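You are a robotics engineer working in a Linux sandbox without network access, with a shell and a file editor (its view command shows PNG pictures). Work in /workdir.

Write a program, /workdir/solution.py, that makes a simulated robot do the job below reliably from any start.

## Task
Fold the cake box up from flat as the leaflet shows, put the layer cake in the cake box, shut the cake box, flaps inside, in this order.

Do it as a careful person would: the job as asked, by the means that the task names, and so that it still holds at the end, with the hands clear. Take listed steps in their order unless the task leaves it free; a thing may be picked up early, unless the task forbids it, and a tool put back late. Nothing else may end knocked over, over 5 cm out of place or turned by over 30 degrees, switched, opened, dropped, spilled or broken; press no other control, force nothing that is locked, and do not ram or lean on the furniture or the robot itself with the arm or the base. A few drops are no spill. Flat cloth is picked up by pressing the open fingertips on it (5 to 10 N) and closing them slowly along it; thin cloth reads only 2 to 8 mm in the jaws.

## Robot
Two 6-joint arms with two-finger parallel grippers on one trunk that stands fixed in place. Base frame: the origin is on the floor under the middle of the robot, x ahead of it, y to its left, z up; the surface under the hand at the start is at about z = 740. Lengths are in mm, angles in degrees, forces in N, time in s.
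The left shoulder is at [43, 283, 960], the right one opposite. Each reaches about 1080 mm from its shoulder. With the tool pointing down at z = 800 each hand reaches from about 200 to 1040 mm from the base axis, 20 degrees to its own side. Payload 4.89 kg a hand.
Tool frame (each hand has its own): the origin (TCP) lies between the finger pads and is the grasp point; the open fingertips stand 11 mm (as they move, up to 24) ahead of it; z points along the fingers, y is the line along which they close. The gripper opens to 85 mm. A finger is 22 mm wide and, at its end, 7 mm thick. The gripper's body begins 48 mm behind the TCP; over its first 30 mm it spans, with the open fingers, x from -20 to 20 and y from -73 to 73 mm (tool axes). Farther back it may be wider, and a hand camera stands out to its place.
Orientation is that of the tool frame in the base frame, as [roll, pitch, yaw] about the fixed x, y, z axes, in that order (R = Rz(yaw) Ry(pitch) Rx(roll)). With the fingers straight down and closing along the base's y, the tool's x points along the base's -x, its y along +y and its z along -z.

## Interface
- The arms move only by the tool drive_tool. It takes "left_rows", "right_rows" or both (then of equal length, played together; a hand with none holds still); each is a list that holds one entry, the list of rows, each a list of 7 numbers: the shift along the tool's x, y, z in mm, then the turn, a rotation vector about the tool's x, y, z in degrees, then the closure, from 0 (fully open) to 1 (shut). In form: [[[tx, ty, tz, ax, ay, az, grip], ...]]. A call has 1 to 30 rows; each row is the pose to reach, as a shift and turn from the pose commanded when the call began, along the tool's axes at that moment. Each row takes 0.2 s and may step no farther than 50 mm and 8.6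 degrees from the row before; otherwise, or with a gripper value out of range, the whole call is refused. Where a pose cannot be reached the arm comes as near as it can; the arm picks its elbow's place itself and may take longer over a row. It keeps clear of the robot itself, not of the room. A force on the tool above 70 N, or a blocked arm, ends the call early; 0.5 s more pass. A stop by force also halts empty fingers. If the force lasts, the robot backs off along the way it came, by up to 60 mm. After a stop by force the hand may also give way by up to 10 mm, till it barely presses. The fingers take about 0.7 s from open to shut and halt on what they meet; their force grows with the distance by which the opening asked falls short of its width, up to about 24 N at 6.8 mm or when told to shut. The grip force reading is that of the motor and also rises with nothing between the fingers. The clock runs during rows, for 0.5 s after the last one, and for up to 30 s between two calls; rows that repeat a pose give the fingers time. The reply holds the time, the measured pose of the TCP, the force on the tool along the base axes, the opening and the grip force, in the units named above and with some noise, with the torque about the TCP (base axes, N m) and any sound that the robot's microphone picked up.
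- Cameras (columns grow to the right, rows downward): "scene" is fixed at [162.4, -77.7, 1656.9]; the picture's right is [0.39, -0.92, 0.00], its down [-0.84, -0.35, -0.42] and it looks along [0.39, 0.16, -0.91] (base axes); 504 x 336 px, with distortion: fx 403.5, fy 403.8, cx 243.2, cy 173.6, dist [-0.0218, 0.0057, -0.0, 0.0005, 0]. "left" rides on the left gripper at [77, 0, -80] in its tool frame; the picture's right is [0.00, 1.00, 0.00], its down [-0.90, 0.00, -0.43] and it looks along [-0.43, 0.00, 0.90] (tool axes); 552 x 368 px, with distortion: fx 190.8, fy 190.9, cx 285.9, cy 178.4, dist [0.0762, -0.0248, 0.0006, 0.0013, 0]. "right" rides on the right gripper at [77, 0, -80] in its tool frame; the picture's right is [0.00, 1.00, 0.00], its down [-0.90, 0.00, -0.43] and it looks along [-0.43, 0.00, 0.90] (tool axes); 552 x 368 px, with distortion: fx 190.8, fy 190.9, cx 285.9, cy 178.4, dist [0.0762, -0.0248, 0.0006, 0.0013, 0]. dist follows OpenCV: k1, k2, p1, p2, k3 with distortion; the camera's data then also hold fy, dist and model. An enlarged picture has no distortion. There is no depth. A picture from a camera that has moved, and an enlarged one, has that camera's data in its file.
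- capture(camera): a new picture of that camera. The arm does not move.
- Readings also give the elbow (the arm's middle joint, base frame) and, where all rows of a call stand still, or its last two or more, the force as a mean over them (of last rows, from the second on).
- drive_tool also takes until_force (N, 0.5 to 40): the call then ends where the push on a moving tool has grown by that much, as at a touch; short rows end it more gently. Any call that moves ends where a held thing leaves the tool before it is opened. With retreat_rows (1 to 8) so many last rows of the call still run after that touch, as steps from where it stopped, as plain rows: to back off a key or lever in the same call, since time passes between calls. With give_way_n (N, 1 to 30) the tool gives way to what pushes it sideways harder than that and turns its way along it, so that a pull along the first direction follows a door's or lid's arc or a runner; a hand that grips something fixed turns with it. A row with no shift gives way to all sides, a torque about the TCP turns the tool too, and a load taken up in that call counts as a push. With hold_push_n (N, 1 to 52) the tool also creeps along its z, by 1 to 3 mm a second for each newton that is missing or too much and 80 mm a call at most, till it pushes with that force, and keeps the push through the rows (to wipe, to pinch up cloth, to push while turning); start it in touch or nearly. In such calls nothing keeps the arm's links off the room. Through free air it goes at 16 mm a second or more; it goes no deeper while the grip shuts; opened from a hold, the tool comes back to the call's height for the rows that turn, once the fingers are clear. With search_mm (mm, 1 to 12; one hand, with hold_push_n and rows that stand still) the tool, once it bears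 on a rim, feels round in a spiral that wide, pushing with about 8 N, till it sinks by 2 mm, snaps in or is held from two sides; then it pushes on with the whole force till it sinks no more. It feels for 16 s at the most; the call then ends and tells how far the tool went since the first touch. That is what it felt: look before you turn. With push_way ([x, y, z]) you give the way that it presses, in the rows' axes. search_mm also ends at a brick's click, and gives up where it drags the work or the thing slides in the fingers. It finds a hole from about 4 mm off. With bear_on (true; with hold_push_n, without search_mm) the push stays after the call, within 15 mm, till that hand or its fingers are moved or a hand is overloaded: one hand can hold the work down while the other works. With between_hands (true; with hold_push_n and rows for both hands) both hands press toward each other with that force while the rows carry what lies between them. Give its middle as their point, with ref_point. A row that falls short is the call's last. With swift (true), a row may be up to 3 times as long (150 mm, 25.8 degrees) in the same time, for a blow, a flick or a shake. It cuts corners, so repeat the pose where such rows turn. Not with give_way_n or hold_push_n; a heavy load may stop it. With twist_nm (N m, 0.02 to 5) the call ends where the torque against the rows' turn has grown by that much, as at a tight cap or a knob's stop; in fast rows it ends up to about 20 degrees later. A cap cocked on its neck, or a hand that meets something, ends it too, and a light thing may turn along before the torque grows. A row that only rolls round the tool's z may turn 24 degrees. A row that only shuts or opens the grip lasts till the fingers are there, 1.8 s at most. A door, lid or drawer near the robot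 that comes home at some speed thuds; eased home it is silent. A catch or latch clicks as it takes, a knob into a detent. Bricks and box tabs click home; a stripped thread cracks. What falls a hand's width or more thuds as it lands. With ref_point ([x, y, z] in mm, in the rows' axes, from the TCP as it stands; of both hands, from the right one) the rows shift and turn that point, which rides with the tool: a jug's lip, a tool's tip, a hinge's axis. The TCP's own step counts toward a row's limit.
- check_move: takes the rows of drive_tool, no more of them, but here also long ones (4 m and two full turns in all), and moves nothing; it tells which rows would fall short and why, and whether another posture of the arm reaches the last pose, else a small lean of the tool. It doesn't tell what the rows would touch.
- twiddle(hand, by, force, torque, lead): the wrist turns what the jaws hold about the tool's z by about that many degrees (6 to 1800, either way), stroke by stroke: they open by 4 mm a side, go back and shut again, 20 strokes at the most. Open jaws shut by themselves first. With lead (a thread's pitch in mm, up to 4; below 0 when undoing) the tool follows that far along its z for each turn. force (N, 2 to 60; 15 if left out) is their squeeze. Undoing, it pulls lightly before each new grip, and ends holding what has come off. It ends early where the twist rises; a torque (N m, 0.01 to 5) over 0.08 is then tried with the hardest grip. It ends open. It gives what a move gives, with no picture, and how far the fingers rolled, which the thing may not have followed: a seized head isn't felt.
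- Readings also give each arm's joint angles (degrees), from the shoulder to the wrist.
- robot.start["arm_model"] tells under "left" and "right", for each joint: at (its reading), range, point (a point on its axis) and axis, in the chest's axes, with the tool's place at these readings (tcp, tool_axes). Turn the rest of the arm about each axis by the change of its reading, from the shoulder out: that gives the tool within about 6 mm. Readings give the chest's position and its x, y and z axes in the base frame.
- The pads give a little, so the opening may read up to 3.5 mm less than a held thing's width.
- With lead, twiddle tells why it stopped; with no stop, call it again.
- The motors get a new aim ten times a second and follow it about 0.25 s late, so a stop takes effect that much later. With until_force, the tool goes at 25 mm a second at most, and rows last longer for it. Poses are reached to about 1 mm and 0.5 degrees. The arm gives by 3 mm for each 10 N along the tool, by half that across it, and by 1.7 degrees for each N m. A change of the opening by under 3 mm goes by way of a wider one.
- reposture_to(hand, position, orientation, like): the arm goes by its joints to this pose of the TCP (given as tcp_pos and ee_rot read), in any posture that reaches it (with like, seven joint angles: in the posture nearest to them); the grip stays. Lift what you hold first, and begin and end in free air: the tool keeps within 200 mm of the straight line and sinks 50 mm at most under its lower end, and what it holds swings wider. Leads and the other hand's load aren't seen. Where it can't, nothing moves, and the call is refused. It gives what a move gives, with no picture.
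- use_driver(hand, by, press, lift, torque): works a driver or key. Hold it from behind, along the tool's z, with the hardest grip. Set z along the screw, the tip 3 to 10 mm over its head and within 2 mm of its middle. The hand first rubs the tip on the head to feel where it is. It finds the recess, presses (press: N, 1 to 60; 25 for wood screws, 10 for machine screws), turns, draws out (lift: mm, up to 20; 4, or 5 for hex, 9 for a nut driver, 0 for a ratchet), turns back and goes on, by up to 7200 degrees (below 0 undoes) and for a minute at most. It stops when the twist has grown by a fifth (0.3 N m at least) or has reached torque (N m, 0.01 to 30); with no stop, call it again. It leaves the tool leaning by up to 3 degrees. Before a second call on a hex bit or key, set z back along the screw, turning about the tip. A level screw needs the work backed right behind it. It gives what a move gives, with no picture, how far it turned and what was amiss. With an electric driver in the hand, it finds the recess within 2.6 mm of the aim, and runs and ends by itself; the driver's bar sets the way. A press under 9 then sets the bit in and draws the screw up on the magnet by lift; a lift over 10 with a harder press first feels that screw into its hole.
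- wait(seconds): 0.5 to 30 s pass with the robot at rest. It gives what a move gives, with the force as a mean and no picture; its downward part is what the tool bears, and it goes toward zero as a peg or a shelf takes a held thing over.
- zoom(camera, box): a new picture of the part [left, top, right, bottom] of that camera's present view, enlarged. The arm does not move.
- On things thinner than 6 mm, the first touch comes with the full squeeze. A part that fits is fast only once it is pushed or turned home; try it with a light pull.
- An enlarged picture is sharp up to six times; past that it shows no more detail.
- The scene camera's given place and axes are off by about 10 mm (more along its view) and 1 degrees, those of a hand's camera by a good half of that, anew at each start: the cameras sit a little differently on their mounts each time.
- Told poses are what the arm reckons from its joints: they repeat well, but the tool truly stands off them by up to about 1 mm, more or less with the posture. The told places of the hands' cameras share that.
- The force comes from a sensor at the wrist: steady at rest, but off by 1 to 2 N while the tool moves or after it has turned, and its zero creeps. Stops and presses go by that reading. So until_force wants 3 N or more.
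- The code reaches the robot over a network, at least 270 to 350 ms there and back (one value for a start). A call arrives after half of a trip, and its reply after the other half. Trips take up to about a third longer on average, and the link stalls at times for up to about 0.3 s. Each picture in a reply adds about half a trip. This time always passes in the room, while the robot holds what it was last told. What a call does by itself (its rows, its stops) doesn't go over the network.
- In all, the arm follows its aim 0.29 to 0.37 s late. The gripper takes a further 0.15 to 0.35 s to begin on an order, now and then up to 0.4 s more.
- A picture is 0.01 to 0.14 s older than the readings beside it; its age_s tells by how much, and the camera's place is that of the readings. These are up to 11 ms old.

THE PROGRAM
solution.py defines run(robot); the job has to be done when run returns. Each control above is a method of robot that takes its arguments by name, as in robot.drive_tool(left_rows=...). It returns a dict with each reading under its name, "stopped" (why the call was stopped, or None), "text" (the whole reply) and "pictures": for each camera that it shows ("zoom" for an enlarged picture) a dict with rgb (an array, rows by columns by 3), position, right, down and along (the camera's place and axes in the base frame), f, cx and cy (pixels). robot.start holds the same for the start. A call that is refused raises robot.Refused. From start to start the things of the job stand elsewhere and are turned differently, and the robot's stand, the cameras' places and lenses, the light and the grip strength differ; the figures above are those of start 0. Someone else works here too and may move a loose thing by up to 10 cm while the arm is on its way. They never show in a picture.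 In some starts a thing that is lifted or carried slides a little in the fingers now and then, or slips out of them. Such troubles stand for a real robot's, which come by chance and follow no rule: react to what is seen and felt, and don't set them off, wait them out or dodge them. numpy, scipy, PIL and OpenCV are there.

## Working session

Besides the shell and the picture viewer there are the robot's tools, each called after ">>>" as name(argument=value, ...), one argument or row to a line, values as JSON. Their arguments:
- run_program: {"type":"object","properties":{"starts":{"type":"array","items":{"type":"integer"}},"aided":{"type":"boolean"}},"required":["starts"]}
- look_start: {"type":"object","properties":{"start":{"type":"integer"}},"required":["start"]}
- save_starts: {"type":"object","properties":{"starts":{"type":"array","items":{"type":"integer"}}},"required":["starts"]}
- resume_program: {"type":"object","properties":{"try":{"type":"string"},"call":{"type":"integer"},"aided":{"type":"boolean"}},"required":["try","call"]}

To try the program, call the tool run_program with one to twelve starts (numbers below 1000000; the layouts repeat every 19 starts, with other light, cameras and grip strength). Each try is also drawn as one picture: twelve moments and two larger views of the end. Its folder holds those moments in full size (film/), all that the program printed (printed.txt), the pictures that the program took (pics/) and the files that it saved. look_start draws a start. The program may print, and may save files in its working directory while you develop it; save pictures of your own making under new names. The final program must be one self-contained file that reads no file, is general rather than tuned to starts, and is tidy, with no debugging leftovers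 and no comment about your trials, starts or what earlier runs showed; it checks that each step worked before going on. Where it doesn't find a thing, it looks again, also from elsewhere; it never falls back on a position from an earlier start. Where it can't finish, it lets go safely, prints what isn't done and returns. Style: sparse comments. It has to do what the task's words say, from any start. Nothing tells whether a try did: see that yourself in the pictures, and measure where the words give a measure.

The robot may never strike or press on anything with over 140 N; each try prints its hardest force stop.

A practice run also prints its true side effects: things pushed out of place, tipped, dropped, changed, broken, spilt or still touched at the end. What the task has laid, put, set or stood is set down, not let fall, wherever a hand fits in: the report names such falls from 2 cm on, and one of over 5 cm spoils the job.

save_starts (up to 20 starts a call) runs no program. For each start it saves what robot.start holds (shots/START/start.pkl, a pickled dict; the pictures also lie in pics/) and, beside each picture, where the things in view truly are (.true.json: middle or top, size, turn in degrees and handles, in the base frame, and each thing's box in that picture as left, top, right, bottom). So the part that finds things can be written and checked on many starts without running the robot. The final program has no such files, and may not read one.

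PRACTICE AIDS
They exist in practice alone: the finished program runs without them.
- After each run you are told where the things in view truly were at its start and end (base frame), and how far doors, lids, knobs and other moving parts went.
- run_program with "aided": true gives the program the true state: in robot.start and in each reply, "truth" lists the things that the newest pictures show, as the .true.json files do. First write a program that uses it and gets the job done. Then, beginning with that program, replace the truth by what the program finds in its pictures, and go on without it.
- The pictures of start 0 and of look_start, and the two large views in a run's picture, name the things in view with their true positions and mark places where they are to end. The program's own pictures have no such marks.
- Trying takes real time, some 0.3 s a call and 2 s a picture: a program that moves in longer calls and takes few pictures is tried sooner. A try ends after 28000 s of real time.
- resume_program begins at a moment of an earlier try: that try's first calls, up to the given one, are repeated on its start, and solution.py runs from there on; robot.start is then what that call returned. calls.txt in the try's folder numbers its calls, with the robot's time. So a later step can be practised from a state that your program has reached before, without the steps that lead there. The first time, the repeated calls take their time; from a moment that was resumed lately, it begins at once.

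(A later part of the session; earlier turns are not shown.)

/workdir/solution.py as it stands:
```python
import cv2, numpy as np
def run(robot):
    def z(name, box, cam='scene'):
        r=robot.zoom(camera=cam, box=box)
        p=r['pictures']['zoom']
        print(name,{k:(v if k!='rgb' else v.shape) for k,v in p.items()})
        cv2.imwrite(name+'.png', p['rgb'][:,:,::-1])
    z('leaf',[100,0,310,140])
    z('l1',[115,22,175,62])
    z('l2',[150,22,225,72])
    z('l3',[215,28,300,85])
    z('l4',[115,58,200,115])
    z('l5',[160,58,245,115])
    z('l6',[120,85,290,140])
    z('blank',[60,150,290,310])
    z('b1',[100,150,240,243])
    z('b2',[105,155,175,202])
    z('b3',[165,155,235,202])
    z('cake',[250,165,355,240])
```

View /workdir/pics/a.png

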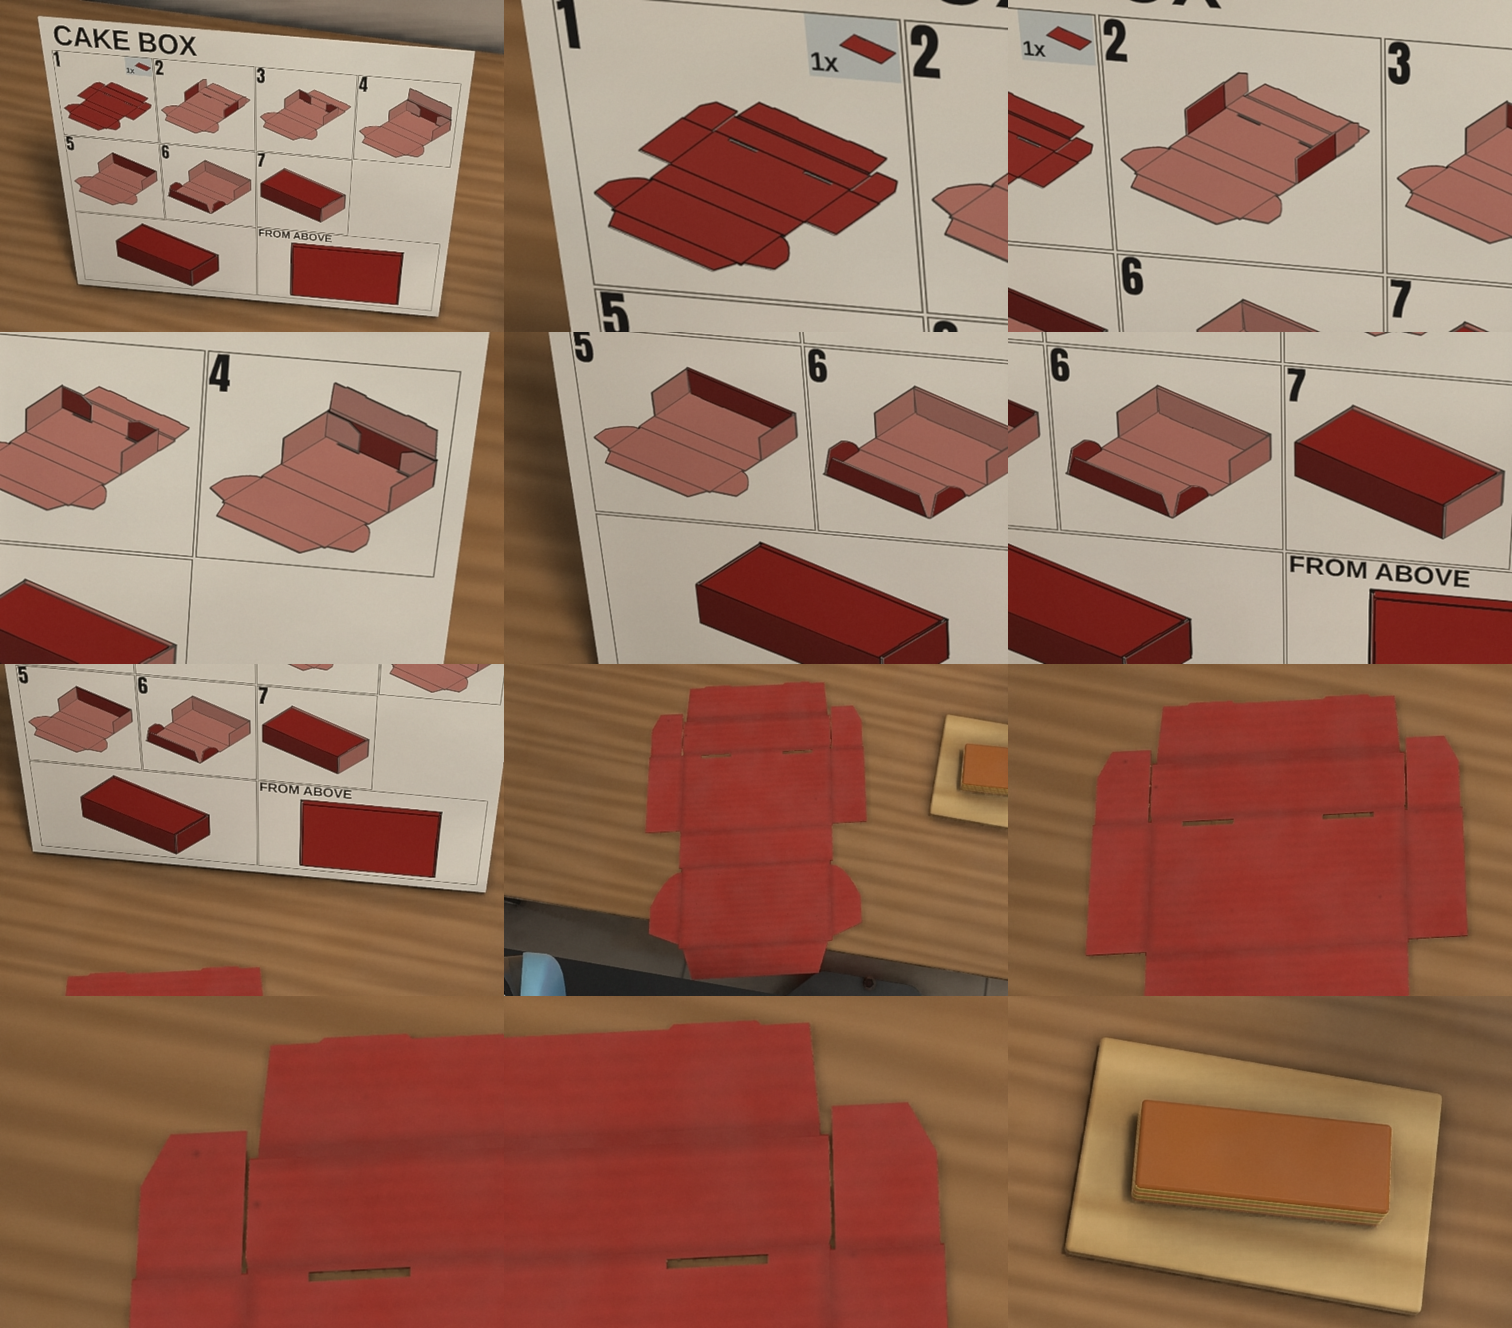

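```bash
cd /workdir; cat > geom.py <<'E'
import json,numpy as np,collections
acc=collections.defaultdict(list)
for s in range(19):
    T={}
    for c in ['scene','left','right']:
        for t in json.load(open(f'shots/{s}/pics/000_{c}.true.json'))['things']: T[t['name']]=t
    b=T['cake box']; a=np.radians(b['yaw']); R=np.array([[np.cos(a),-np.sin(a),0],[np.sin(a),np.cos(a),0],[0,0,1]])
    c=np.array(b['centre']); c[2]=740
    for n,t in T.items():
        if n.startswith('cake box '):
            for k in ['centre','pivot','top']:
                if k in t: acc[n,k].append(R.T@(np.array(t[k])-c))
            if 'handles' in t: acc[n,'h'].append(R.T@(np.array(t['handles'][0])-c))
            if 'axis' in t: acc[n,'axis'].append(R.T@np.array(t['axis']))
for k in sorted(acc): print(k,len(acc[k]),np.round(np.mean(acc[k],0),2),np.round(np.std(acc[k],0),1))
E
python3 geom.py
python3 - <<'E'
import pickle,numpy as np
for s in range(19):
    d=pickle.load(open(f'/workdir/shots/{s}/start.pkl','rb'))
    print(s,d['left_tcp_pos'],d['left_ee_rot'],d['right_tcp_pos'],d['right_ee_rot'],d['chest position'],d['arm_model']['left']['point'][0],d['arm_model']['left']['point'][1],d['left_joint angles'],d['pictures']['scene']['position'],d['pictures']['scene']['f'],d['pictures']['left']['f'],d['pictures']['left']['rgb'].shape)
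E
```

```text
('cake box back wall', 'axis') 17 [1. 0. 0.] [0. 0. 0.]
('cake box back wall', 'centre') 17 [-0.23 70.62  1.  ] [0.7 0.3 0. ]
('cake box back wall', 'pivot') 17 [-0.24 49.59  1.  ] [0.5 0.4 0. ]
('cake box front wall', 'axis') 17 [-1. -0.  0.] [0. 0. 0.]
('cake box front wall', 'centre') 17 [  0.08 -70.83   1.  ] [0.5 0.4 0. ]
('cake box front wall', 'pivot') 17 [  0.1  -49.61   1.  ] [0.4 0.3 0. ]
('cake box inner wall', 'axis') 14 [-1. -0.  0.] [0. 0. 0.]
('cake box inner wall', 'centre') 14 [ 1.1000e-01 -1.1699e+02  1.0000e+00] [0.6 0.4 0. ]
('cake box inner wall', 'h') 14 [   0.22 -129.65    1.  ] [0.7 0.3 0. ]
('cake box inner wall', 'pivot') 14 [ 5.000e-02 -9.649e+01  1.000e+00] [0.5 0.4 0. ]
('cake box inside', 'top') 19 [0.08 1.16 2.  ] [0.4 0.3 0. ]
('cake box left front ear', 'axis') 11 [-1. -0.  0.] [0. 0. 0.]
('cake box left front ear', 'centre') 11 [-111.66  -74.55    1.  ] [0.6 0.7 0. ]
('cake box left front ear', 'h') 11 [-102.56  -95.41    1.  ] [0.6 0.7 0. ]
('cake box left front ear', 'pivot') 11 [-112.57  -47.64    1.  ] [0.4 0.8 0. ]
('cake box left lid wing', 'axis') 16 [-0.  1.  0.] [0. 0. 0.]
('cake box left lid wing', 'centre') 16 [-102.98  140.24    1.  ] [0.7 0.7 0. ]
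('cake box left lid wing', 'h') 16 [-114.85  150.16    1.  ] [0.8 0.7 0. ]
('cake box left lid wing', 'pivot') 16 [-87.83 137.85   1.  ] [0.8 0.6 0. ]
('cake box left side', 'axis') 17 [-0.  1.  0.] [0. 0. 0.]
('cake box left side', 'centre') 17 [-112.16   -0.18    1.  ] [0.4 0.6 0. ]
('cake box left side', 'pivot') 17 [-9.107e+01 -8.000e-02  1.000e+00] [0.4 0.6 0. ]
('cake box lid', 'axis') 17 [1. 0. 0.] [0. 0. 0.]
('cake box lid', 'centre') 17 [ -0.22 137.64   1.  ] [0.9 0.5 0. ]
('cake box lid', 'pivot') 17 [-0.25 91.59  1.  ] [0.7 0.4 0. ]
('cake box lid flap', 'axis') 14 [1. 0. 0.] [0. 0. 0.]
('cake box lid flap', 'centre') 14 [ -0.46 200.81   1.  ] [1.  0.4 0. ]
('cake box lid flap', 'h') 14 [ -0.33 210.62   1.  ] [0.9 0.5 0. ]
('cake box lid flap', 'pivot') 14 [ -0.28 183.64   1.  ] [1.  0.4 0. ]
('cake box right front ear', 'axis') 15 [-1. -0.  0.] [0. 0. 0.]
('cake box right front ear', 'centre') 15 [111.73 -74.12   1.  ] [0.5 0.8 0. ]
('cake box right front ear', 'h') 15 [107.38 -95.15   1.  ] [0.6 0.6 0. ]
('cake box right front ear', 'pivot') 15 [112.55 -47.12   1.  ] [0.5 0.6 0. ]
('cake box right lid wing', 'axis') 16 [ 0. -1.  0.] [0. 0. 0.]
('cake box right lid wing', 'centre') 16 [102.34 140.47   1.  ] [0.9 0.6 0. ]
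('cake box right lid wing', 'h') 16 [114.31 150.57   1.  ] [1.  0.8 0. ]
('cake box right lid wing', 'pivot') 16 [ 87.22 138.2    1.  ] [1.  0.5 0. ]
('cake box right side', 'axis') 16 [ 0. -1.  0.] [0. 0. 0.]
('cake box right side', 'centre') 16 [1.1195e+02 3.0000e-02 1.0000e+00] [0.4 0.7 0. ]
('cake box right side', 'pivot') 16 [90.94  0.14  1.  ] [0.4 0.6 0. ]
('cake box wall top', 'axis') 17 [-1. -0.  0.] [0. 0. 0.]
('cake box wall top', 'centre') 17 [  0.21 -94.16   1.  ] [0.4 0.4 0. ]
('cake box wall top', 'pivot') 17 [ 4.000e-02 -9.168e+01  1.000e+00] [0.5 0.4 0. ]
0 [511.2, 230.3, 1072.2] [180.0, 0.0, -180.0] [629.0, -192.6, 989.1] [-180.0, 0.0, 180.0] [0.0, 0.1, 959.9] [60.0, 420.0, 0.0] [43.4, 283.0, 0.0] [6.9, -2.0, 0.0, 102.4, 100.3, 90.0, 6.9] [ 162.4  -77.7 1656.9] 403.5 190.8 (368, 552, 3)
1 [515.4, 422.7, 1041.9] [-180.0, 0.0, 180.0] [557.9, -57.0, 1072.7] [180.0, 0.0, -180.0] [0.0, 0.1, 960.1] [60.0, 420.0, 0.0] [101.4, 288.4, 0.0] [-17.5, -5.9, 0.0, 110.6, 104.6, 90.0, -17.4] [ 135.6   52.8 1641.6] 402.1 190.8 (368, 552, 3)
2 [583.9, 419.2, 1043.5] [180.0, 0.1, -179.9] [678.2, -135.4, 990.5] [-180.0, 0.0, -179.9] [-0.2, 0.0, 960.1] [60.0, 420.0, 0.0] [95.1, 286.5, 0.0] [-14.7, 3.6, 0.0, 101.0, 104.7, 90.0, -14.7] [ 140.8 -657.  1103.8] 452.8 190.8 (368, 552, 3)
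3 [631.0, 494.9, 1075.0] [180.0, 0.0, 180.0] [653.7, -149.7, 1031.0] [-180.0, 0.0, 180.0] [-0.2, -0.0, 960.1] [60.0, 420.0, 0.0] [109.3, 291.1, 0.0] [-20.9, 9.9, 0.0, 89.2, 99.1, 90.0, -21.0] [ 158.2   40.2 1750.6] 389.1 190.8 (368, 552, 3)
4 [613.9, 452.5, 994.6] [-179.9, 0.0, 180.0] [542.0, -142.4, 1003.9] [179.9, 0.0, -180.0] [-0.0, 0.0, 959.9] [60.0, 420.0, 0.0] [101.2, 288.3, 0.0] [-17.4, 9.9, 0.0, 101.4, 111.3, 89.9, -17.4] [ 258.6  218.5 1730.1] 422.6 190.8 (368, 552, 3)
5 [617.1, 411.8, 1025.5] [-180.0, 0.0, -180.0] [583.7, -214.3, 1068.1] [-180.0, 0.0, -179.9] [0.1, 0.2, 960.0] [60.0, 420.0, 0.0] [91.3, 285.6, 0.0] [-13.1, 8.8, 0.0, 97.8, 106.7, 90.0, -13.1] [ 122.2  103.3 1664.9] 433.3 190.8 (368, 552, 3)
6 [508.9, 235.4, 1047.6] [180.0, 0.0, 180.0] [596.3, -165.9, 1030.4] [180.0, 0.0, 180.0] [0.1, 0.0, 960.0] [60.0, 420.0, 0.0] [44.8, 282.8, 0.0] [6.3, -1.9, 0.0, 105.9, 104.0, 90.0, 6.3] [ 235.7  -86.  1648.8] 371.4 190.8 (368, 552, 3)
7 [555.7, 448.2, 1023.9] [180.0, -0.1, 180.0] [558.8, -42.9, 983.2] [-180.0, 0.0, -180.0] [-0.1, -0.1, 960.1] [60.0, 420.0, 0.0] [104.7, 289.4, 0.0] [-18.9, 0.7, 0.0, 107.0, 107.6, 90.0, -18.9] [ 225.7  -35.6 1685.6] 290.5 190.8 (368, 552, 3)
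8 [508.8, 424.9, 978.8] [-180.0, 0.0, 180.0] [543.6, -135.5, 1064.4] [-180.0, 0.1, -179.9] [0.1, -0.1, 960.0] [60.0, 420.0, 0.0] [102.7, 288.8, 0.0] [-18.0, -3.8, 0.0, 118.4, 114.7, 90.0, -18.0] [ 261.7   19.3 1738.7] 452.8 190.8 (368, 552, 3)
9 [536.7, 163.7, 1081.0] [-179.9, 0.0, -179.9] [660.9, -303.1, 1052.4] [-180.0, 0.0, -179.9] [-0.1, -0.1, 959.9] [60.0, 420.0, 0.0] [26.8, 286.0, 0.0] [13.9, 5.0, 0.0, 93.9, 98.9, 89.9, 14.0] [ 161.6   41.  1748.8] 328.1 190.8 (368, 552, 3)
10 [699.5, 382.1, 1013.5] [-179.9, 0.1, 180.0] [564.4, -198.1, 994.3] [180.0, 0.0, -180.0] [0.0, 0.0, 959.9] [60.0, 420.0, 0.0] [80.9, 283.6, 0.0] [-8.7, 20.3, 0.0, 84.9, 105.3, 89.9, -8.7] [ 282.7   23.8 1705.8] 386.9 190.8 (368, 552, 3)
11 [573.3, 433.8, 1081.2] [179.9, -0.1, -179.9] [548.6, -113.2, 1058.2] [180.0, 0.0, -180.0] [-0.1, -0.2, 959.9] [60.0, 420.0, 0.0] [99.4, 287.8, 0.0] [-16.6, 1.2, 0.0, 97.8, 99.0, 90.1, -16.5] [ 204.5  130.  1772.5] 429.7 190.8 (368, 552, 3)
12 [552.9, 407.6, 1021.1] [-179.9, 0.0, -180.0] [653.2, -282.8, 1021.1] [180.0, 0.0, 180.0] [-0.1, -0.0, 959.8] [60.0, 420.0, 0.0] [94.2, 286.3, 0.0] [-14.3, 0.3, 0.0, 107.9, 108.1, 89.9, -14.3] [ 155.4  -75.6 1748.2] 400.3 190.8 (368, 552, 3)
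13 [676.8, 337.8, 973.9] [180.0, 0.0, -180.0] [569.2, -181.2, 1035.9] [180.0, -0.1, -179.9] [-0.1, -0.1, 960.0] [60.0, 420.0, 0.0] [71.7, 282.5, 0.0] [-4.9, 19.7, 0.0, 91.9, 111.6, 90.0, -4.9] [ 630.   322.9 1676.9] 452.8 190.8 (368, 552, 3)
14 [537.8, 329.7, 1035.6] [180.0, 0.0, -180.0] [537.3, -159.9, 1046.9] [180.0, 0.0, -180.0] [-0.1, -0.0, 959.9] [60.0, 420.0, 0.0] [72.7, 282.6, 0.0] [-5.3, -1.3, 0.0, 107.2, 105.9, 90.0, -5.3] [ 183.6 -305.8 1575.4] 390.8 190.8 (368, 552, 3)
15 [561.3, 308.4, 1082.1] [-180.0, 0.0, 179.9] [563.2, -198.6, 992.1] [-180.0, 0.1, -180.0] [-0.0, -0.2, 960.0] [60.0, 420.0, 0.0] [66.2, 282.1, 0.0] [-2.6, 1.2, 0.0, 97.8, 98.9, 90.0, -2.6] [ 609.3  280.4 1738.8] 439.8 190.8 (368, 552, 3)
16 [661.7, 409.0, 1004.3] [180.0, 0.0, -180.0] [554.3, -88.3, 1048.0] [-180.0, 0.0, 179.9] [-0.1, -0.0, 959.9] [60.0, 420.0, 0.0] [88.3, 284.9, 0.0] [-11.8, 15.6, 0.0, 92.7, 108.3, 90.0, -11.8] [  95.8  -53.5 2087.7] 452.8 190.8 (368, 552, 3)
17 [586.2, 351.9, 1022.0] [-180.0, 0.0, 180.0] [516.8, -217.4, 1030.1] [180.0, 0.0, 180.0] [0.1, -0.1, 960.0] [60.0, 420.0, 0.0] [77.5, 283.1, 0.0] [-7.3, 5.4, 0.0, 102.3, 107.7, 90.0, -7.2] [ 248.8   -4.2 1727.5] 452.8 190.8 (368, 552, 3)
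18 [569.9, 415.7, 1075.3] [-180.0, -0.1, -180.0] [541.0, -147.0, 1022.2] [-180.0, 0.0, -180.0] [-0.1, -0.0, 960.2] [60.0, 420.0, 0.0] [95.2, 286.6, 0.0] [-14.8, 0.8, 0.0, 99.1, 99.9, 90.0, -14.8] [  82.1  767.8 1042. ] 452.8 190.8 (368, 552, 3)
```

View /workdir/runs/002_start12/film.png

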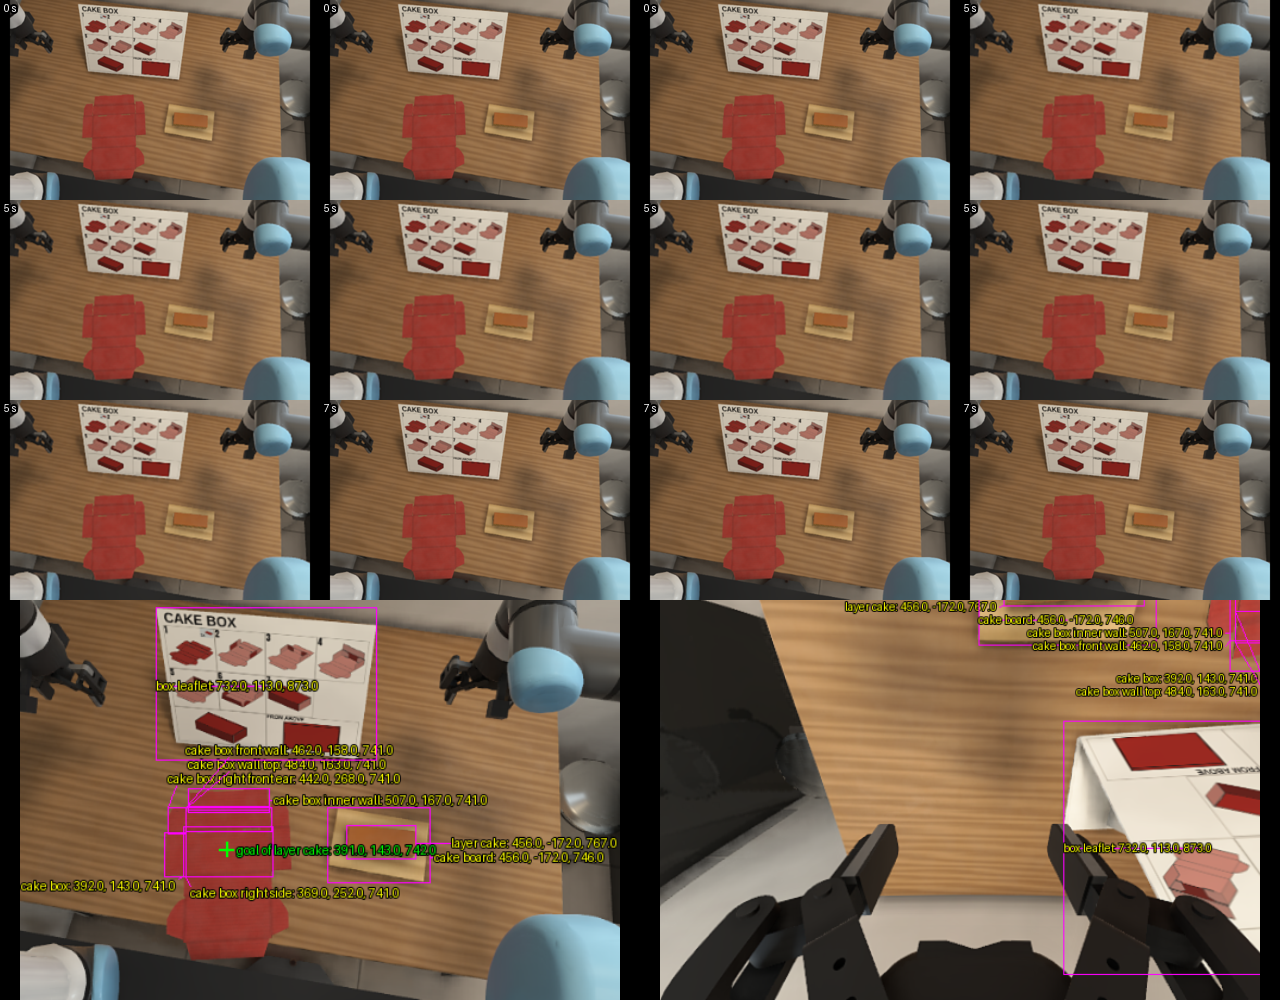

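```bash
mkdir -p /workdir/dev; cd /workdir/dev; cat > lib.py <<'E'
import time
import cv2
import numpy as np
from scipy.spatial.transform import Rotation as Rot, Slerp

np.set_printoptions(precision=1, suppress=True, linewidth=160)
HANDS = ('left', 'right')


def pose(R, p):
    T = np.eye(4)
    T[:3, :3] = R
    T[:3, 3] = p
    return T


def rot(axis, deg):
    v = np.eye(3)['xyz'.index(axis)] if isinstance(axis, str) else np.asarray(axis, float) / np.linalg.norm(axis)
    return Rot.from_rotvec(v * np.radians(deg)).as_matrix()


def frame(z, x):
    z = np.asarray(z, float) / np.linalg.norm(z)
    x = np.asarray(x, float) - z * np.dot(x, z)
    x /= np.linalg.norm(x)
    return np.column_stack([x, np.cross(z, x), z])


def angle(Ra, Rb):
    return np.degrees(Rot.from_matrix(Ra.T @ Rb).magnitude())


def blend(A, B, t):
    v = Rot.from_matrix(A[:3, :3].T @ B[:3, :3]).as_rotvec()
    return pose(A[:3, :3] @ Rot.from_rotvec(v * t).as_matrix(), A[:3, 3] + t * (B[:3, 3] - A[:3, 3]))


class Arms:
    def __init__(s, robot):
        s.robot = robot
        s.r = robot.start
        s.cmd = {h: s.meas(h) for h in HANDS}
        s.grip = {h: float(np.clip(1 - s.r[h + '_grip_width'] / 85, 0, 1)) for h in HANDS}

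    def meas(s, h):
        return pose(Rot.from_euler('xyz', s.r[h + '_ee_rot'], degrees=True).as_matrix(), s.r[h + '_tcp_pos'])

    def force(s, h):
        return np.array(s.r[h + '_force'])

    def rows(s, h, path):
        inv = np.linalg.inv(s.cmd[h])
        out = []
        for T, g in path:
            D = inv @ T
            out.append([*map(float, D[:3, 3]), *map(float, Rot.from_matrix(D[:3, :3]).as_rotvec(degrees=True)), float(g)])
        return [out]

    def resync(s, h):
        T = s.meas(h)
        f = T[:3, :3].T @ s.force(h)
        T[:3, 3] -= T[:3, :3] @ (f * [.15, .15, .3])
        s.cmd[h] = T

    def play(s, paths, **kw):
        n = max(len(p) for p in paths.values())
        paths = {h: p + [p[-1]] * (n - len(p)) for h, p in paths.items()}
        for i in range(0, n, 30):
            part = {h: p[i:i + 30] for h, p in paths.items()}
            s.r = s.robot.drive_tool(**{h + '_rows': s.rows(h, p) for h, p in part.items()}, **kw)
            for h, p in part.items():
                s.cmd[h], s.grip[h] = p[-1]
            if s.r['stopped'] or 'hold_push_n' in kw:
                for h in part:
                    s.resync(h)
            if s.r['stopped']:
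                print('   stopped:', s.r['stopped'])
                return False
        return True

    def go(s, left=None, right=None, step=40, turn=8, **kw):
        """left/right: a pose, (pose, grip) or a list of these; lists of both hands run in step."""
        ways = {}
        for h, w in (('left', left), ('right', right)):
            if w is not None:
                g, ways[h] = s.grip[h], [(s.cmd[h], s.grip[h])]
                for k in (w if isinstance(w, list) else [w]):
                    T, g = k if isinstance(k, tuple) else (k, g)
                    ways[h].append((T, g))
        m = max(len(w) for w in ways.values())
        ways = {h: w + [w[-1]] * (m - len(w)) for h, w in ways.items()}
        paths = {h: [] for h in ways}
        for i in range(1, m):
            n = 1
            for w in ways.values():
                A, B = w[i - 1][0], w[i][0]
                n = max(n, int(np.ceil(np.linalg.norm(A[:3, 3] - B[:3, 3]) / step - 1e-6)), int(np.ceil(angle(A[:3, :3], B[:3, :3]) / turn - 1e-6)))
            for h, w in ways.items():
                (A, ga), (B, gb) = w[i - 1], w[i]
                paths[h] += [(blend(A, B, k / n), ga + (gb - ga) * k / n) for k in range(1, n + 1)]
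        return s.play(paths, **kw)


def shifted(T, d):
    T = T.copy()
    T[:3, 3] += d
    return T


def tip_pose(R, p, off):
    """The tool pose with turn R whose tool-frame point off lies at p."""
    return pose(R, np.asarray(p, float) - R @ np.asarray(off, float))


def truth(r):
    t = r.get('truth')
    if isinstance(t, dict):
        t = t.get('things', t)
    return {k['name'].replace('cake box ', ''): k for k in t}


def box_frame(r):
    b = truth(r)['cake box']
    return pose(rot('z', b['yaw']), [b['centre'][0], b['centre'][1], 740])


def project(p, X):
    d = np.atleast_2d(X) - p['position']
    z = d @ p['along']
    return np.column_stack([p['cx'] + p['f'] * (d @ p['right']) / z, p['cy'] + p['f'] * (d @ p['down']) / z])


def snap(A, name, X, half=190):
    p = A.robot.start['pictures']['scene'] if 'scene' in A.robot.start.get('pictures', {}) else A.robot.capture(camera='scene')['pictures']['scene']
    c = project(p, X)[0]
    w = half * p['f'] / np.linalg.norm(np.asarray(X) - p['position'])
    h = w * 2 / 3
    c = np.clip(c, [w, h], [504 - w, 336 - h])
    r = A.robot.zoom(camera='scene', box=[int(c[0] - w), int(c[1] - h), int(c[0] + w), int(c[1] + h)])
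    cv2.imwrite(name + '.png', r['pictures']['zoom']['rgb'][:, :, ::-1])
    A.r = r
    if 'truth' in r:
        T = truth(r)
        b = T.get('cake box')
        print(name, 't', r['time_s'], b and (b['centre'], b['yaw'], b['tilt']), {k: v['now'] for k, v in T.items() if 'now' in v})
    return r


def tell(A, name, B=None):
    B = np.eye(4) if B is None else B
    print(name, ' | '.join(f"{h[0]} p {(np.linalg.inv(B) @ A.meas(h))[:3, 3]} e {B[:3, :3].T @ (A.meas(h)[:3, 3] - A.cmd[h][:3, 3])} f {B[:3, :3].T @ A.force(h)} w {A.r[h + '_grip_width']}" for h in HANDS))
E
cat > mk.sh <<'E'
#!/bin/bash
cd /workdir/dev; cat "$@" > ../solution.py; python3 -m py_compile ../solution.py
E
chmod +x mk.sh
cat > e1.py <<'E'

def run(robot):
    A = Arms(robot)
    B = box_frame(robot.start)
    def P(p, z, x, off=(0,0,24)):
        return B @ tip_pose(frame(z, x), p, off)
    t=time.time()
    A.go(left=(P([-170,0,60],[0,0,-1],[0,-1,0]),1), right=(P([60,0,60],[-.3,0,-1],[0,-1,0]),1))
    print(time.time()-t, A.r['text'], A.r.keys(), type(A.r['pictures']), list(A.r['pictures']))
    tell(A,'above',B)
    A.go(left=P([-170,0,10],[0,0,-1],[0,-1,0]), right=P([60,0,10],[0,0,-1],[0,-1,0]))
    tell(A,'near',B)
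    A.go(left=P([-170,0,-10],[0,0,-1],[0,-1,0]), step=2, until_force=4)
    print(A.r['text'])
    tell(A,'touch',B)
    A.go(right=P([60,0,-10],[0,0,-1],[0,-1,0]), step=2, until_force=4)
    tell(A,'touch',B)
    for i in range(4):
        A.go(left=[shifted(A.cmd['left'],[0,0,-1])]*3, right=[shifted(A.cmd['right'],[0,0,-1])]*3)
        tell(A,'press',B)
    snap(A,'s1',B[:3,3])
    for h in HANDS:
        r=robot.capture(camera=h)
    print(r['truth'])
E
./mk.sh lib.py e1.py
```

```text
(no output)
```

>>> run_program(
  starts=[3],
  aided=true,
)

```text
start 3: the program crashed; ended at 17 s after 9 calls; force stops 0; side effects: cake box is still touched; picture: runs/003_start3/film.png
truly, at the start (base frame, mm): cake box middle [410.0, 207.0, 741.0], turned -73.0 degrees; layer cake middle [479.0, -180.0, 767.0], turned 59.0 degrees; cake box inside top [411.0, 207.0, 742.0], turned -73.0 degrees; cake board middle [479.0, -180.0, 746.0], turned 55.0 degrees; box leaflet middle [778.0, 289.0, 873.0], turned -77.0 degrees; cake box left lid wing middle [514.0, 346.0, 741.0], turned to 0.0 degrees (shut 90.0, open 0.0); cake box lid flap middle [602.0, 266.0, 741.0], turned to 0.0 degrees (shut 90.0, open 0.0); cake box right lid wing middle [574.0, 150.0, 741.0], turned to 0.0 degrees (shut 90.0, open 0.0); cake box lid middle [541.0, 247.0, 741.0], turned to 0.0 degrees (shut 90.0, open 0.0); cake box right side middle [443.0, 100.0, 741.0], turned to -0.0 degrees (shut 90.0, open 0.0)
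truly, at the end (base frame, mm): cake box middle [410.0, 207.0, 741.0], turned -73.0 degrees; cake box inside top [411.0, 207.0, 742.0], turned -73.0 degrees; cake box right side middle [443.0, 100.0, 741.0], turned to 0.0 degrees (shut 90.0, open 0.0); cake box left side middle [377.0, 314.0, 741.0], turned to 0.0 degrees (shut 90.0, open 0.0); cake box right front ear middle [371.0, 78.0, 741.0], turned to 0.0 degrees (shut 90.0, open 0.0); cake box back wall middle [477.0, 228.0, 741.0], turned to 0.0 degrees (shut 90.0, open 0.0); cake box front wall middle [342.0, 186.0, 741.0], turned to 0.0 degrees (shut 90.0, open 0.0); cake box left front ear middle [306.0, 292.0, 741.0], turned to -0.0 degrees (shut 90.0, open 0.0); cake box wall top middle [320.0, 179.0, 741.0], turned to -0.0 degrees (shut 90.0, open 0.0); cake box inner wall middle [298.0, 173.0, 741.0], turned to -0.0 degrees (shut 90.0, open 0.0); cake box right lid wing middle [574.0, 150.0, 741.0], turned to 0.0 degrees (shut 90.0, open 0.0); cake box lid middle [541.0, 247.0, 741.0], turned to -0.0 degrees (shut 90.0, open 0.0); cake box left lid wing middle [514.0, 346.0, 741.0], turned to -0.0 degrees (shut 90.0, open 0.0); cake box lid flap middle [602.0, 266.0, 741.0], turned to -0.0 degrees (shut 90.0, open 0.0); cake board middle [479.0, -180.0, 746.0], turned 55.0 degrees; box leaflet middle [778.0, 289.0, 873.0], turned -77.0 degrees
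truly, parts that move: cake box left lid wing turns from 90 (shut) to 0 (open) degrees: 0 at the start, 0 to 0 on the way, -0 at the end; cake box lid flap turns from 90 (shut) to 0 (open) degrees: 0 at the start, 0 to 0 on the way, -0 at the end; cake box right lid wing turns from 90 (shut) to 0 (open) degrees: 0 at the start, 0 to 0 on the way, 0 at the end; cake box lid turns from 90 (shut) to 0 (open) degrees: 0 at the start, 0 to 0 on the way, -0 at the end; cake box right side turns from 90 (shut) to 0 (open) degrees: -0 at the start, -0 to -0 on the way, 0 at the end; cake box left side turns from 90 (shut) to 0 (open) degrees: -0 at the start, -0 to -0 on the way, 0 at the end; cake box right front ear turns from 90 (shut) to 0 (open) degrees: -0 at the start, -0 to -0 on the way, 0 at the end; cake box left front ear turns from 90 (shut) to 0 (open) degrees: -0 at the start, -0 to -0 on the way, -0 at the end
ng as the tool got
time_s: 7.4
left_tcp_pos: [360.9, 369.8, 764.1]
left_ee_rot: [-179.9, -0.1, -163.0]
left_force: [0.5, 0.1, -0.6]
left_ft_torque: [-0.01, 0.02, -0.01]
left_grip_width: 0.0
left_gripper_force: 36.1
left_joint angles: [-16.7, 7.9, 0.0, 154.9, 162.7, 89.9, 0.3]
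left_elbow: [118.1, 429.9, 1381.0]
right_tcp_pos: [428.2, 149.0, 774.0]
right_ee_rot: [-179.9, 0.1, -163.0]
right_force: [-0.1, -0.2, -0.4]
right_ft_torque: [0.0, -0.05, 0.02]
right_grip_width: 0.0
right_gripper_force: 33.6
right_joint angles: [45.7, 40.6, 0.0, 92.2, 132.9, 90.1, 28.8]
right_elbow: [248.0, -217.0, 1282.1]
left joints allow a turn about the tool's z of: [170.0, -170.0]
chest position: [-0.2, -0.0, 960.1]
chest axes: [[1.0, 0.0, 0.0], [0.0, 1.0, 0.0], [0.0, 0.0, 1.0]]
stopped in row 8 (left hand): the force on the tool changed by as much as was asked; the commanded pose now lies on the row's line, as far along as the tool got
touch l p [-170.     0.6   24.1] e [ 0.   0.1 -0.2] f [ 0.1  0.5 -0.6] w 0.0 | r p [60.8  0.4 34. ] e [0.8 0.4 0. ] f [ 0.2 -0.2 -0.4] w 0.0
   stopped: stopped in row 6 (right hand): the force on the tool changed by as much as was asked; the commanded pose now lies on the row's line, as far along as the tool got
touch l p [-170.     0.5   23.8] e [ 0.1 -0.  -0.5] f [-0.5 -0.2  0.4] w 0.0 | r p [60.4  0.5 25.8] e [0.1 0.  0.3] f [0.6 0.2 0.9] w 0.0
press l p [-170.     0.5   23.8] e [ 0.1 -0.   0.5] f [-0.6 -0.7  2.5] w 0.0 | r p [60.4  0.5 25.8] e [0.1 0.  1.3] f [0.8 0.4 2.9] w 0.0
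press l p [-170.     0.5   23.7] e [ 0.1 -0.   1.4] f [-0.2 -1.5  6. ] w 0.0 | r p [60.4  0.5 25.7] e [0.1 0.  2.2] f [ 1.  -0.3  5.1] w 0.0
press l p [-170.     0.5   23.7] e [ 0.1 -0.   2.4] f [-0.4 -2.5  9.1] w 0.0 | r p [60.4  0.5 25.7] e [0.1 0.  3.2] f [ 1.6 -0.7  7.3] w 0.0
press l p [-170.     0.5   23.7] e [ 0.1 -0.   3.4] f [-0.6 -2.4 12.5] w 0.0 | r p [60.4  0.5 25.6] e [0.1 0.  4.1] f [ 2.  -1.2  9.3] w 0.0
Traceback (most recent call last):
  File "solution.py", line 172, in run
    snap(A,'s1',B[:3,3])
    ~~~~^^^^^^^^^^^^^^^^
  File "solution.py", line 145, in snap
    print(name, 't', r['time_s'], b and (b['centre'], b['yaw'], b['tilt']), {k: v['now'] for k, v in T.items() if 'now' in v})
                     ~^^^^^^^^^^
KeyError: 'time_s'
```

```bash
cd /workdir; ls runs runs/003_start3 runs/003_start3/pics dev; head -40 runs/003_start3/printed.txt; cat runs/003_start3/calls.txt
```

```text
dev:
e1.py
lib.py
mk.sh

runs:
002_start12
003_start3

runs/003_start3:
calls.txt
film
film.png
pics
printed.txt
s1.png
solution.py

runs/003_start3/pics:
000_left.json
000_left.png
000_right.json
000_right.png
000_scene.json
000_scene.png
011_zoom.json
011_zoom.png
2.391448497772217 time_s: 3.2
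left_tcp_pos: [360.4, 369.2, 823.6]
left_ee_rot: [-179.9, 0.2, -163.0]
left_force: [0.2, 0.5, -1.1]
left_ft_torque: [-0.04, -0.02, 0.03]
left_grip_width: 0.0
left_gripper_force: 36.4
left_joint angles: [-16.6, -8.2, 0.0, 151.7, 143.7, 89.9, 0.5]
left_elbow: [3.9, 396.1, 1380.9]
right_tcp_pos: [429.5, 142.8, 823.0]
right_ee_rot: [163.3, -0.1, -163.0]
right_force: [-1.1, 0.2, 0.0]
right_ft_torque: [-0.03, -0.14, 0.02]
right_grip_width: 0.0
right_gripper_force: 33.2
right_joint angles: [39.6, 33.5, 0.0, 100.3, 140.2, 74.5, 23.5]
right_elbow: [235.9, -265.2, 1314.9]
left joints allow a turn about the tool's z of: [170.0, -170.0]
right joints allow a turn about the tool's z of: [150.0, -190.0]
chest position: [-0.2, -0.0, 960.1]
chest axes: [[1.0, 0.0001, 0.0], [-0.0001, 1.0, 0.0], [0.0, 0.0, 1.0]] dict_keys(['stopped', 'text', 'time_s', 'left_tcp_pos', 'left_ee_rot', 'left_force', 'left_ft_torque', 'left_grip_width', 'left_gripper_force', 'left_joint angles', 'left_elbow', 'right_tcp_pos', 'right_ee_rot', 'right_force', 'right_ft_torque', 'right_grip_width', 'right_gripper_force', 'right_joint angles', 'right_elbow', "left joints allow a turn about the tool's z of", "right joints allow a turn about the tool's z of", 'chest position', 'chest axes', 'truth', 'pictures']) <class 'dict'> []
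above l p [-169.6   -0.    83.6] e [ 0.4 -0.  -0.4] f [-0.4  0.3 -1.1] w 0.0 | r p [67.1 -0.1 83. ] e [ 0.2 -0.1  0. ] f [-0.5 -1.   0. ] w 0.0
near l p [-170.3   -0.2   34.1] e [-0.3 -0.2  0.1] f [-0.1  0.2 -0.2] w 0.0 | r p [60.3  0.6 34.4] e [0.3 0.6 0.4] f [-0.   0.3  0.1] w 0.0
   stopped: stopped in row 8 (left hand): the force on the tool changed by as much as was asked; the commanded pose now lies on the row's line, as far along as the tool got
time_s: 7.4
left_tcp_pos: [360.9, 369.8, 764.1]
left_ee_rot: [-179.9, -0.1, -163.0]
left_force: [0.5, 0.1, -0.6]
left_ft_torque: [-0.01, 0.02, -0.01]
left_grip_width: 0.0
left_gripper_force: 36.1
left_joint angles: [-16.7, 7.9, 0.0, 154.9, 162.7, 89.9, 0.3]
left_elbow: [118.1, 429.9, 1381.0]
right_tcp_pos: [428.2, 149.0, 774.0]
right_ee_rot: [-179.9, 0.1, -163.0]
right_force: [-0.1, -0.2, -0.4]
right_ft_torque: [0.0, -0.05, 0.02]
right_grip_width: 0.0
right_gripper_force: 33.6
right_joint angles: [45.7, 40.6, 0.0, 92.2, 132.9, 90.1, 28.8]
1 3.2 s drive_tool
2 4.7 s drive_tool
3 7.4 s drive_tool
4 10.0 s drive_tool
5 11.6 s drive_tool
6 13.1 s drive_tool
7 14.7 s drive_tool
8 16.2 s drive_tool
9 16.5 s zoom
```

View /workdir/runs/003_start3/film.png

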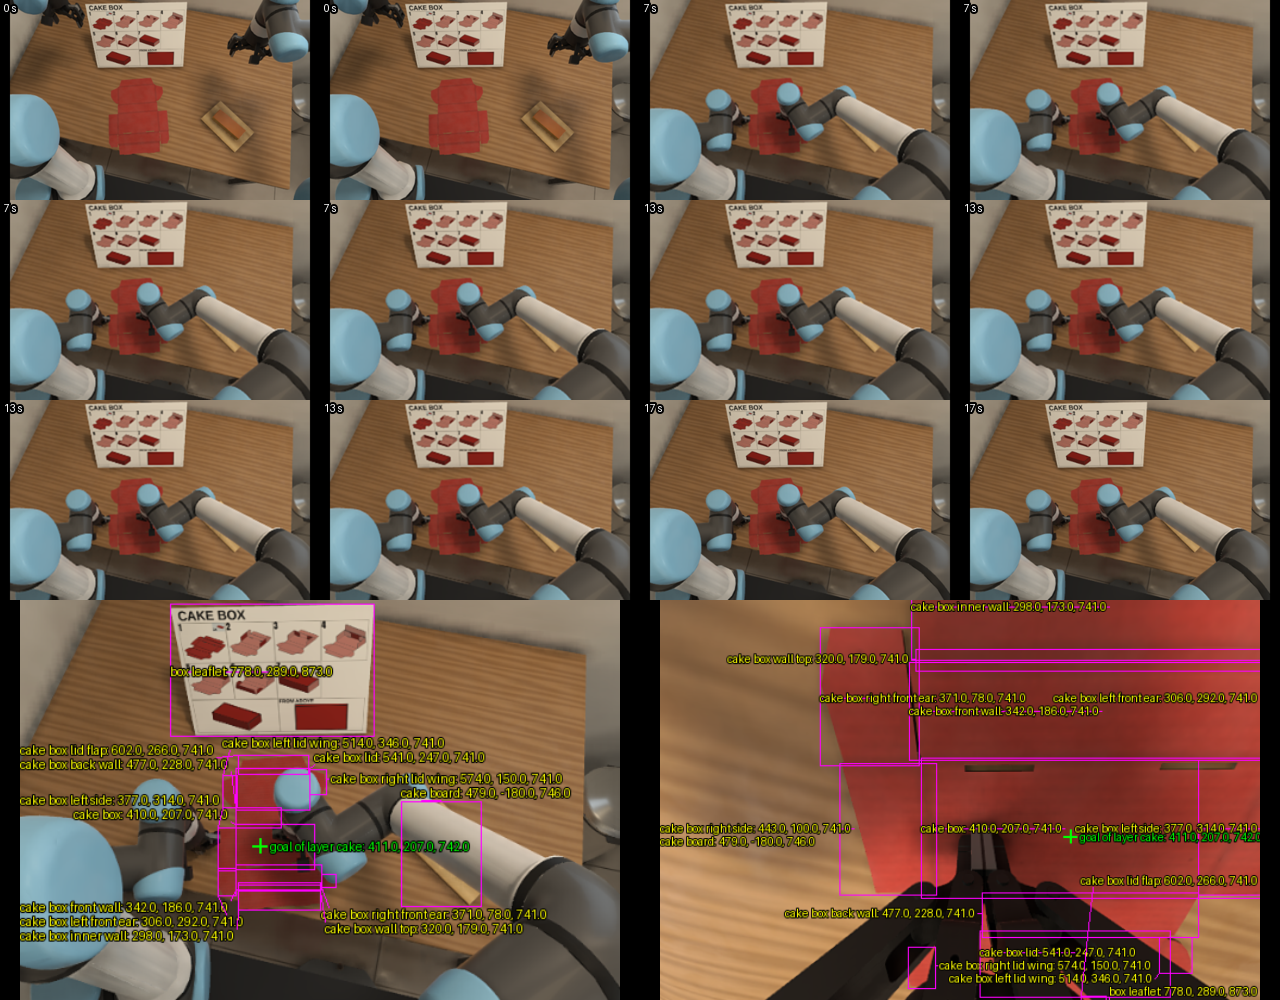

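```bash
cd /workdir/dev; python3 - <<'E'
s=open('lib.py').read()
s=s[:s.index("    A.r = r\n    if 'truth' in r:")]+'''    if 'truth' in r:
        state(r, name)
    return r


SHORT = {'left side': 'LS', 'right side': 'RS', 'left front ear': 'LE', 'right front ear': 'RE', 'front wall': 'FW', 'wall top': 'WT', 'inner wall': 'IW',
         'back wall': 'BW', 'lid': 'LID', 'left lid wing': 'LW', 'right lid wing': 'RW', 'lid flap': 'FL'}


def state(r, name=''):
    T = truth(r)
    b = T.get('cake box')
    print('  >', name, b and (b['centre'], b['yaw'], b['tilt']), ' '.join(f"{v}={T[k]['now']:.0f}" for k, v in SHORT.items() if k in T))


def tell(A, name, B=None):
    B = np.eye(4) if B is None else B
    print(name, f"t={A.r['time_s']}", ' | '.join(f"{h[0]} p {(np.linalg.inv(B) @ A.meas(h))[:3, 3]} e {B[:3, :3].T @ (A.meas(h)[:3, 3] - A.cmd[h][:3, 3])} f {B[:3, :3].T @ A.force(h)} w {A.r[h + '_grip_width']}" for h in HANDS))
    extra = [l for l in A.r['text'].split('\\n') if not l.startswith(('left', 'right', 'chest', 'time', 'stopped'))]
    if extra:
        print('   !!', extra)
    if 'truth' in A.r:
        state(A.r)
'''
open('lib.py','w').write(s)
E
cat > e2.py <<'E'

def run(robot):
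    A = Arms(robot)
    B = box_frame(robot.start)
    def P(p, z, x, off=(0,0,23.8)):
        return B @ tip_pose(frame(z, x), p, off)
    snap(A,'s0',B[:3,3])
    dn=[0,0,-1]
    hold=lambda z: P([50,0,z],[-.35,0,-1],[1,0,0],(11,0,23.8))
    L=lambda x,z: P([x,0,z],dn,[-1,0,0],(-11,0,23.8))
    A.go(left=(L(-140,100),1), right=(hold(100),1))
    A.go(left=L(-140,8), right=hold(10))
    A.go(right=hold(-10), step=3, until_force=5)
    A.go(right=shifted(A.cmd['right'],[0,0,-4]), left=L(-140,.3),step=4)
    tell(A,'down',B)
    A.go(left=L(-125,.3), step=1.5, until_force=3)
    tell(A,'edge',B)
    x0=(np.linalg.inv(B)@A.cmd['left']@[-11,0,23.8,1])[0]
    print(x0)
    r=-91-x0-0.7
    def arc(a,rr): return L(-91-rr*np.cos(np.radians(a)), .3+rr*np.sin(np.radians(a)))
    for a in (0,5,10,20,30,40):
        A.go(left=arc(a,r),step=3); tell(A,f'a{a}',B)
    snap(A,'s1',B[:3,3])
    A.go(left=L(-145,20),step=5); tell(A,'rel',B)
    snap(A,'s2',B[:3,3])
E
./mk.sh lib.py e2.py
```

```text
(no output)
```

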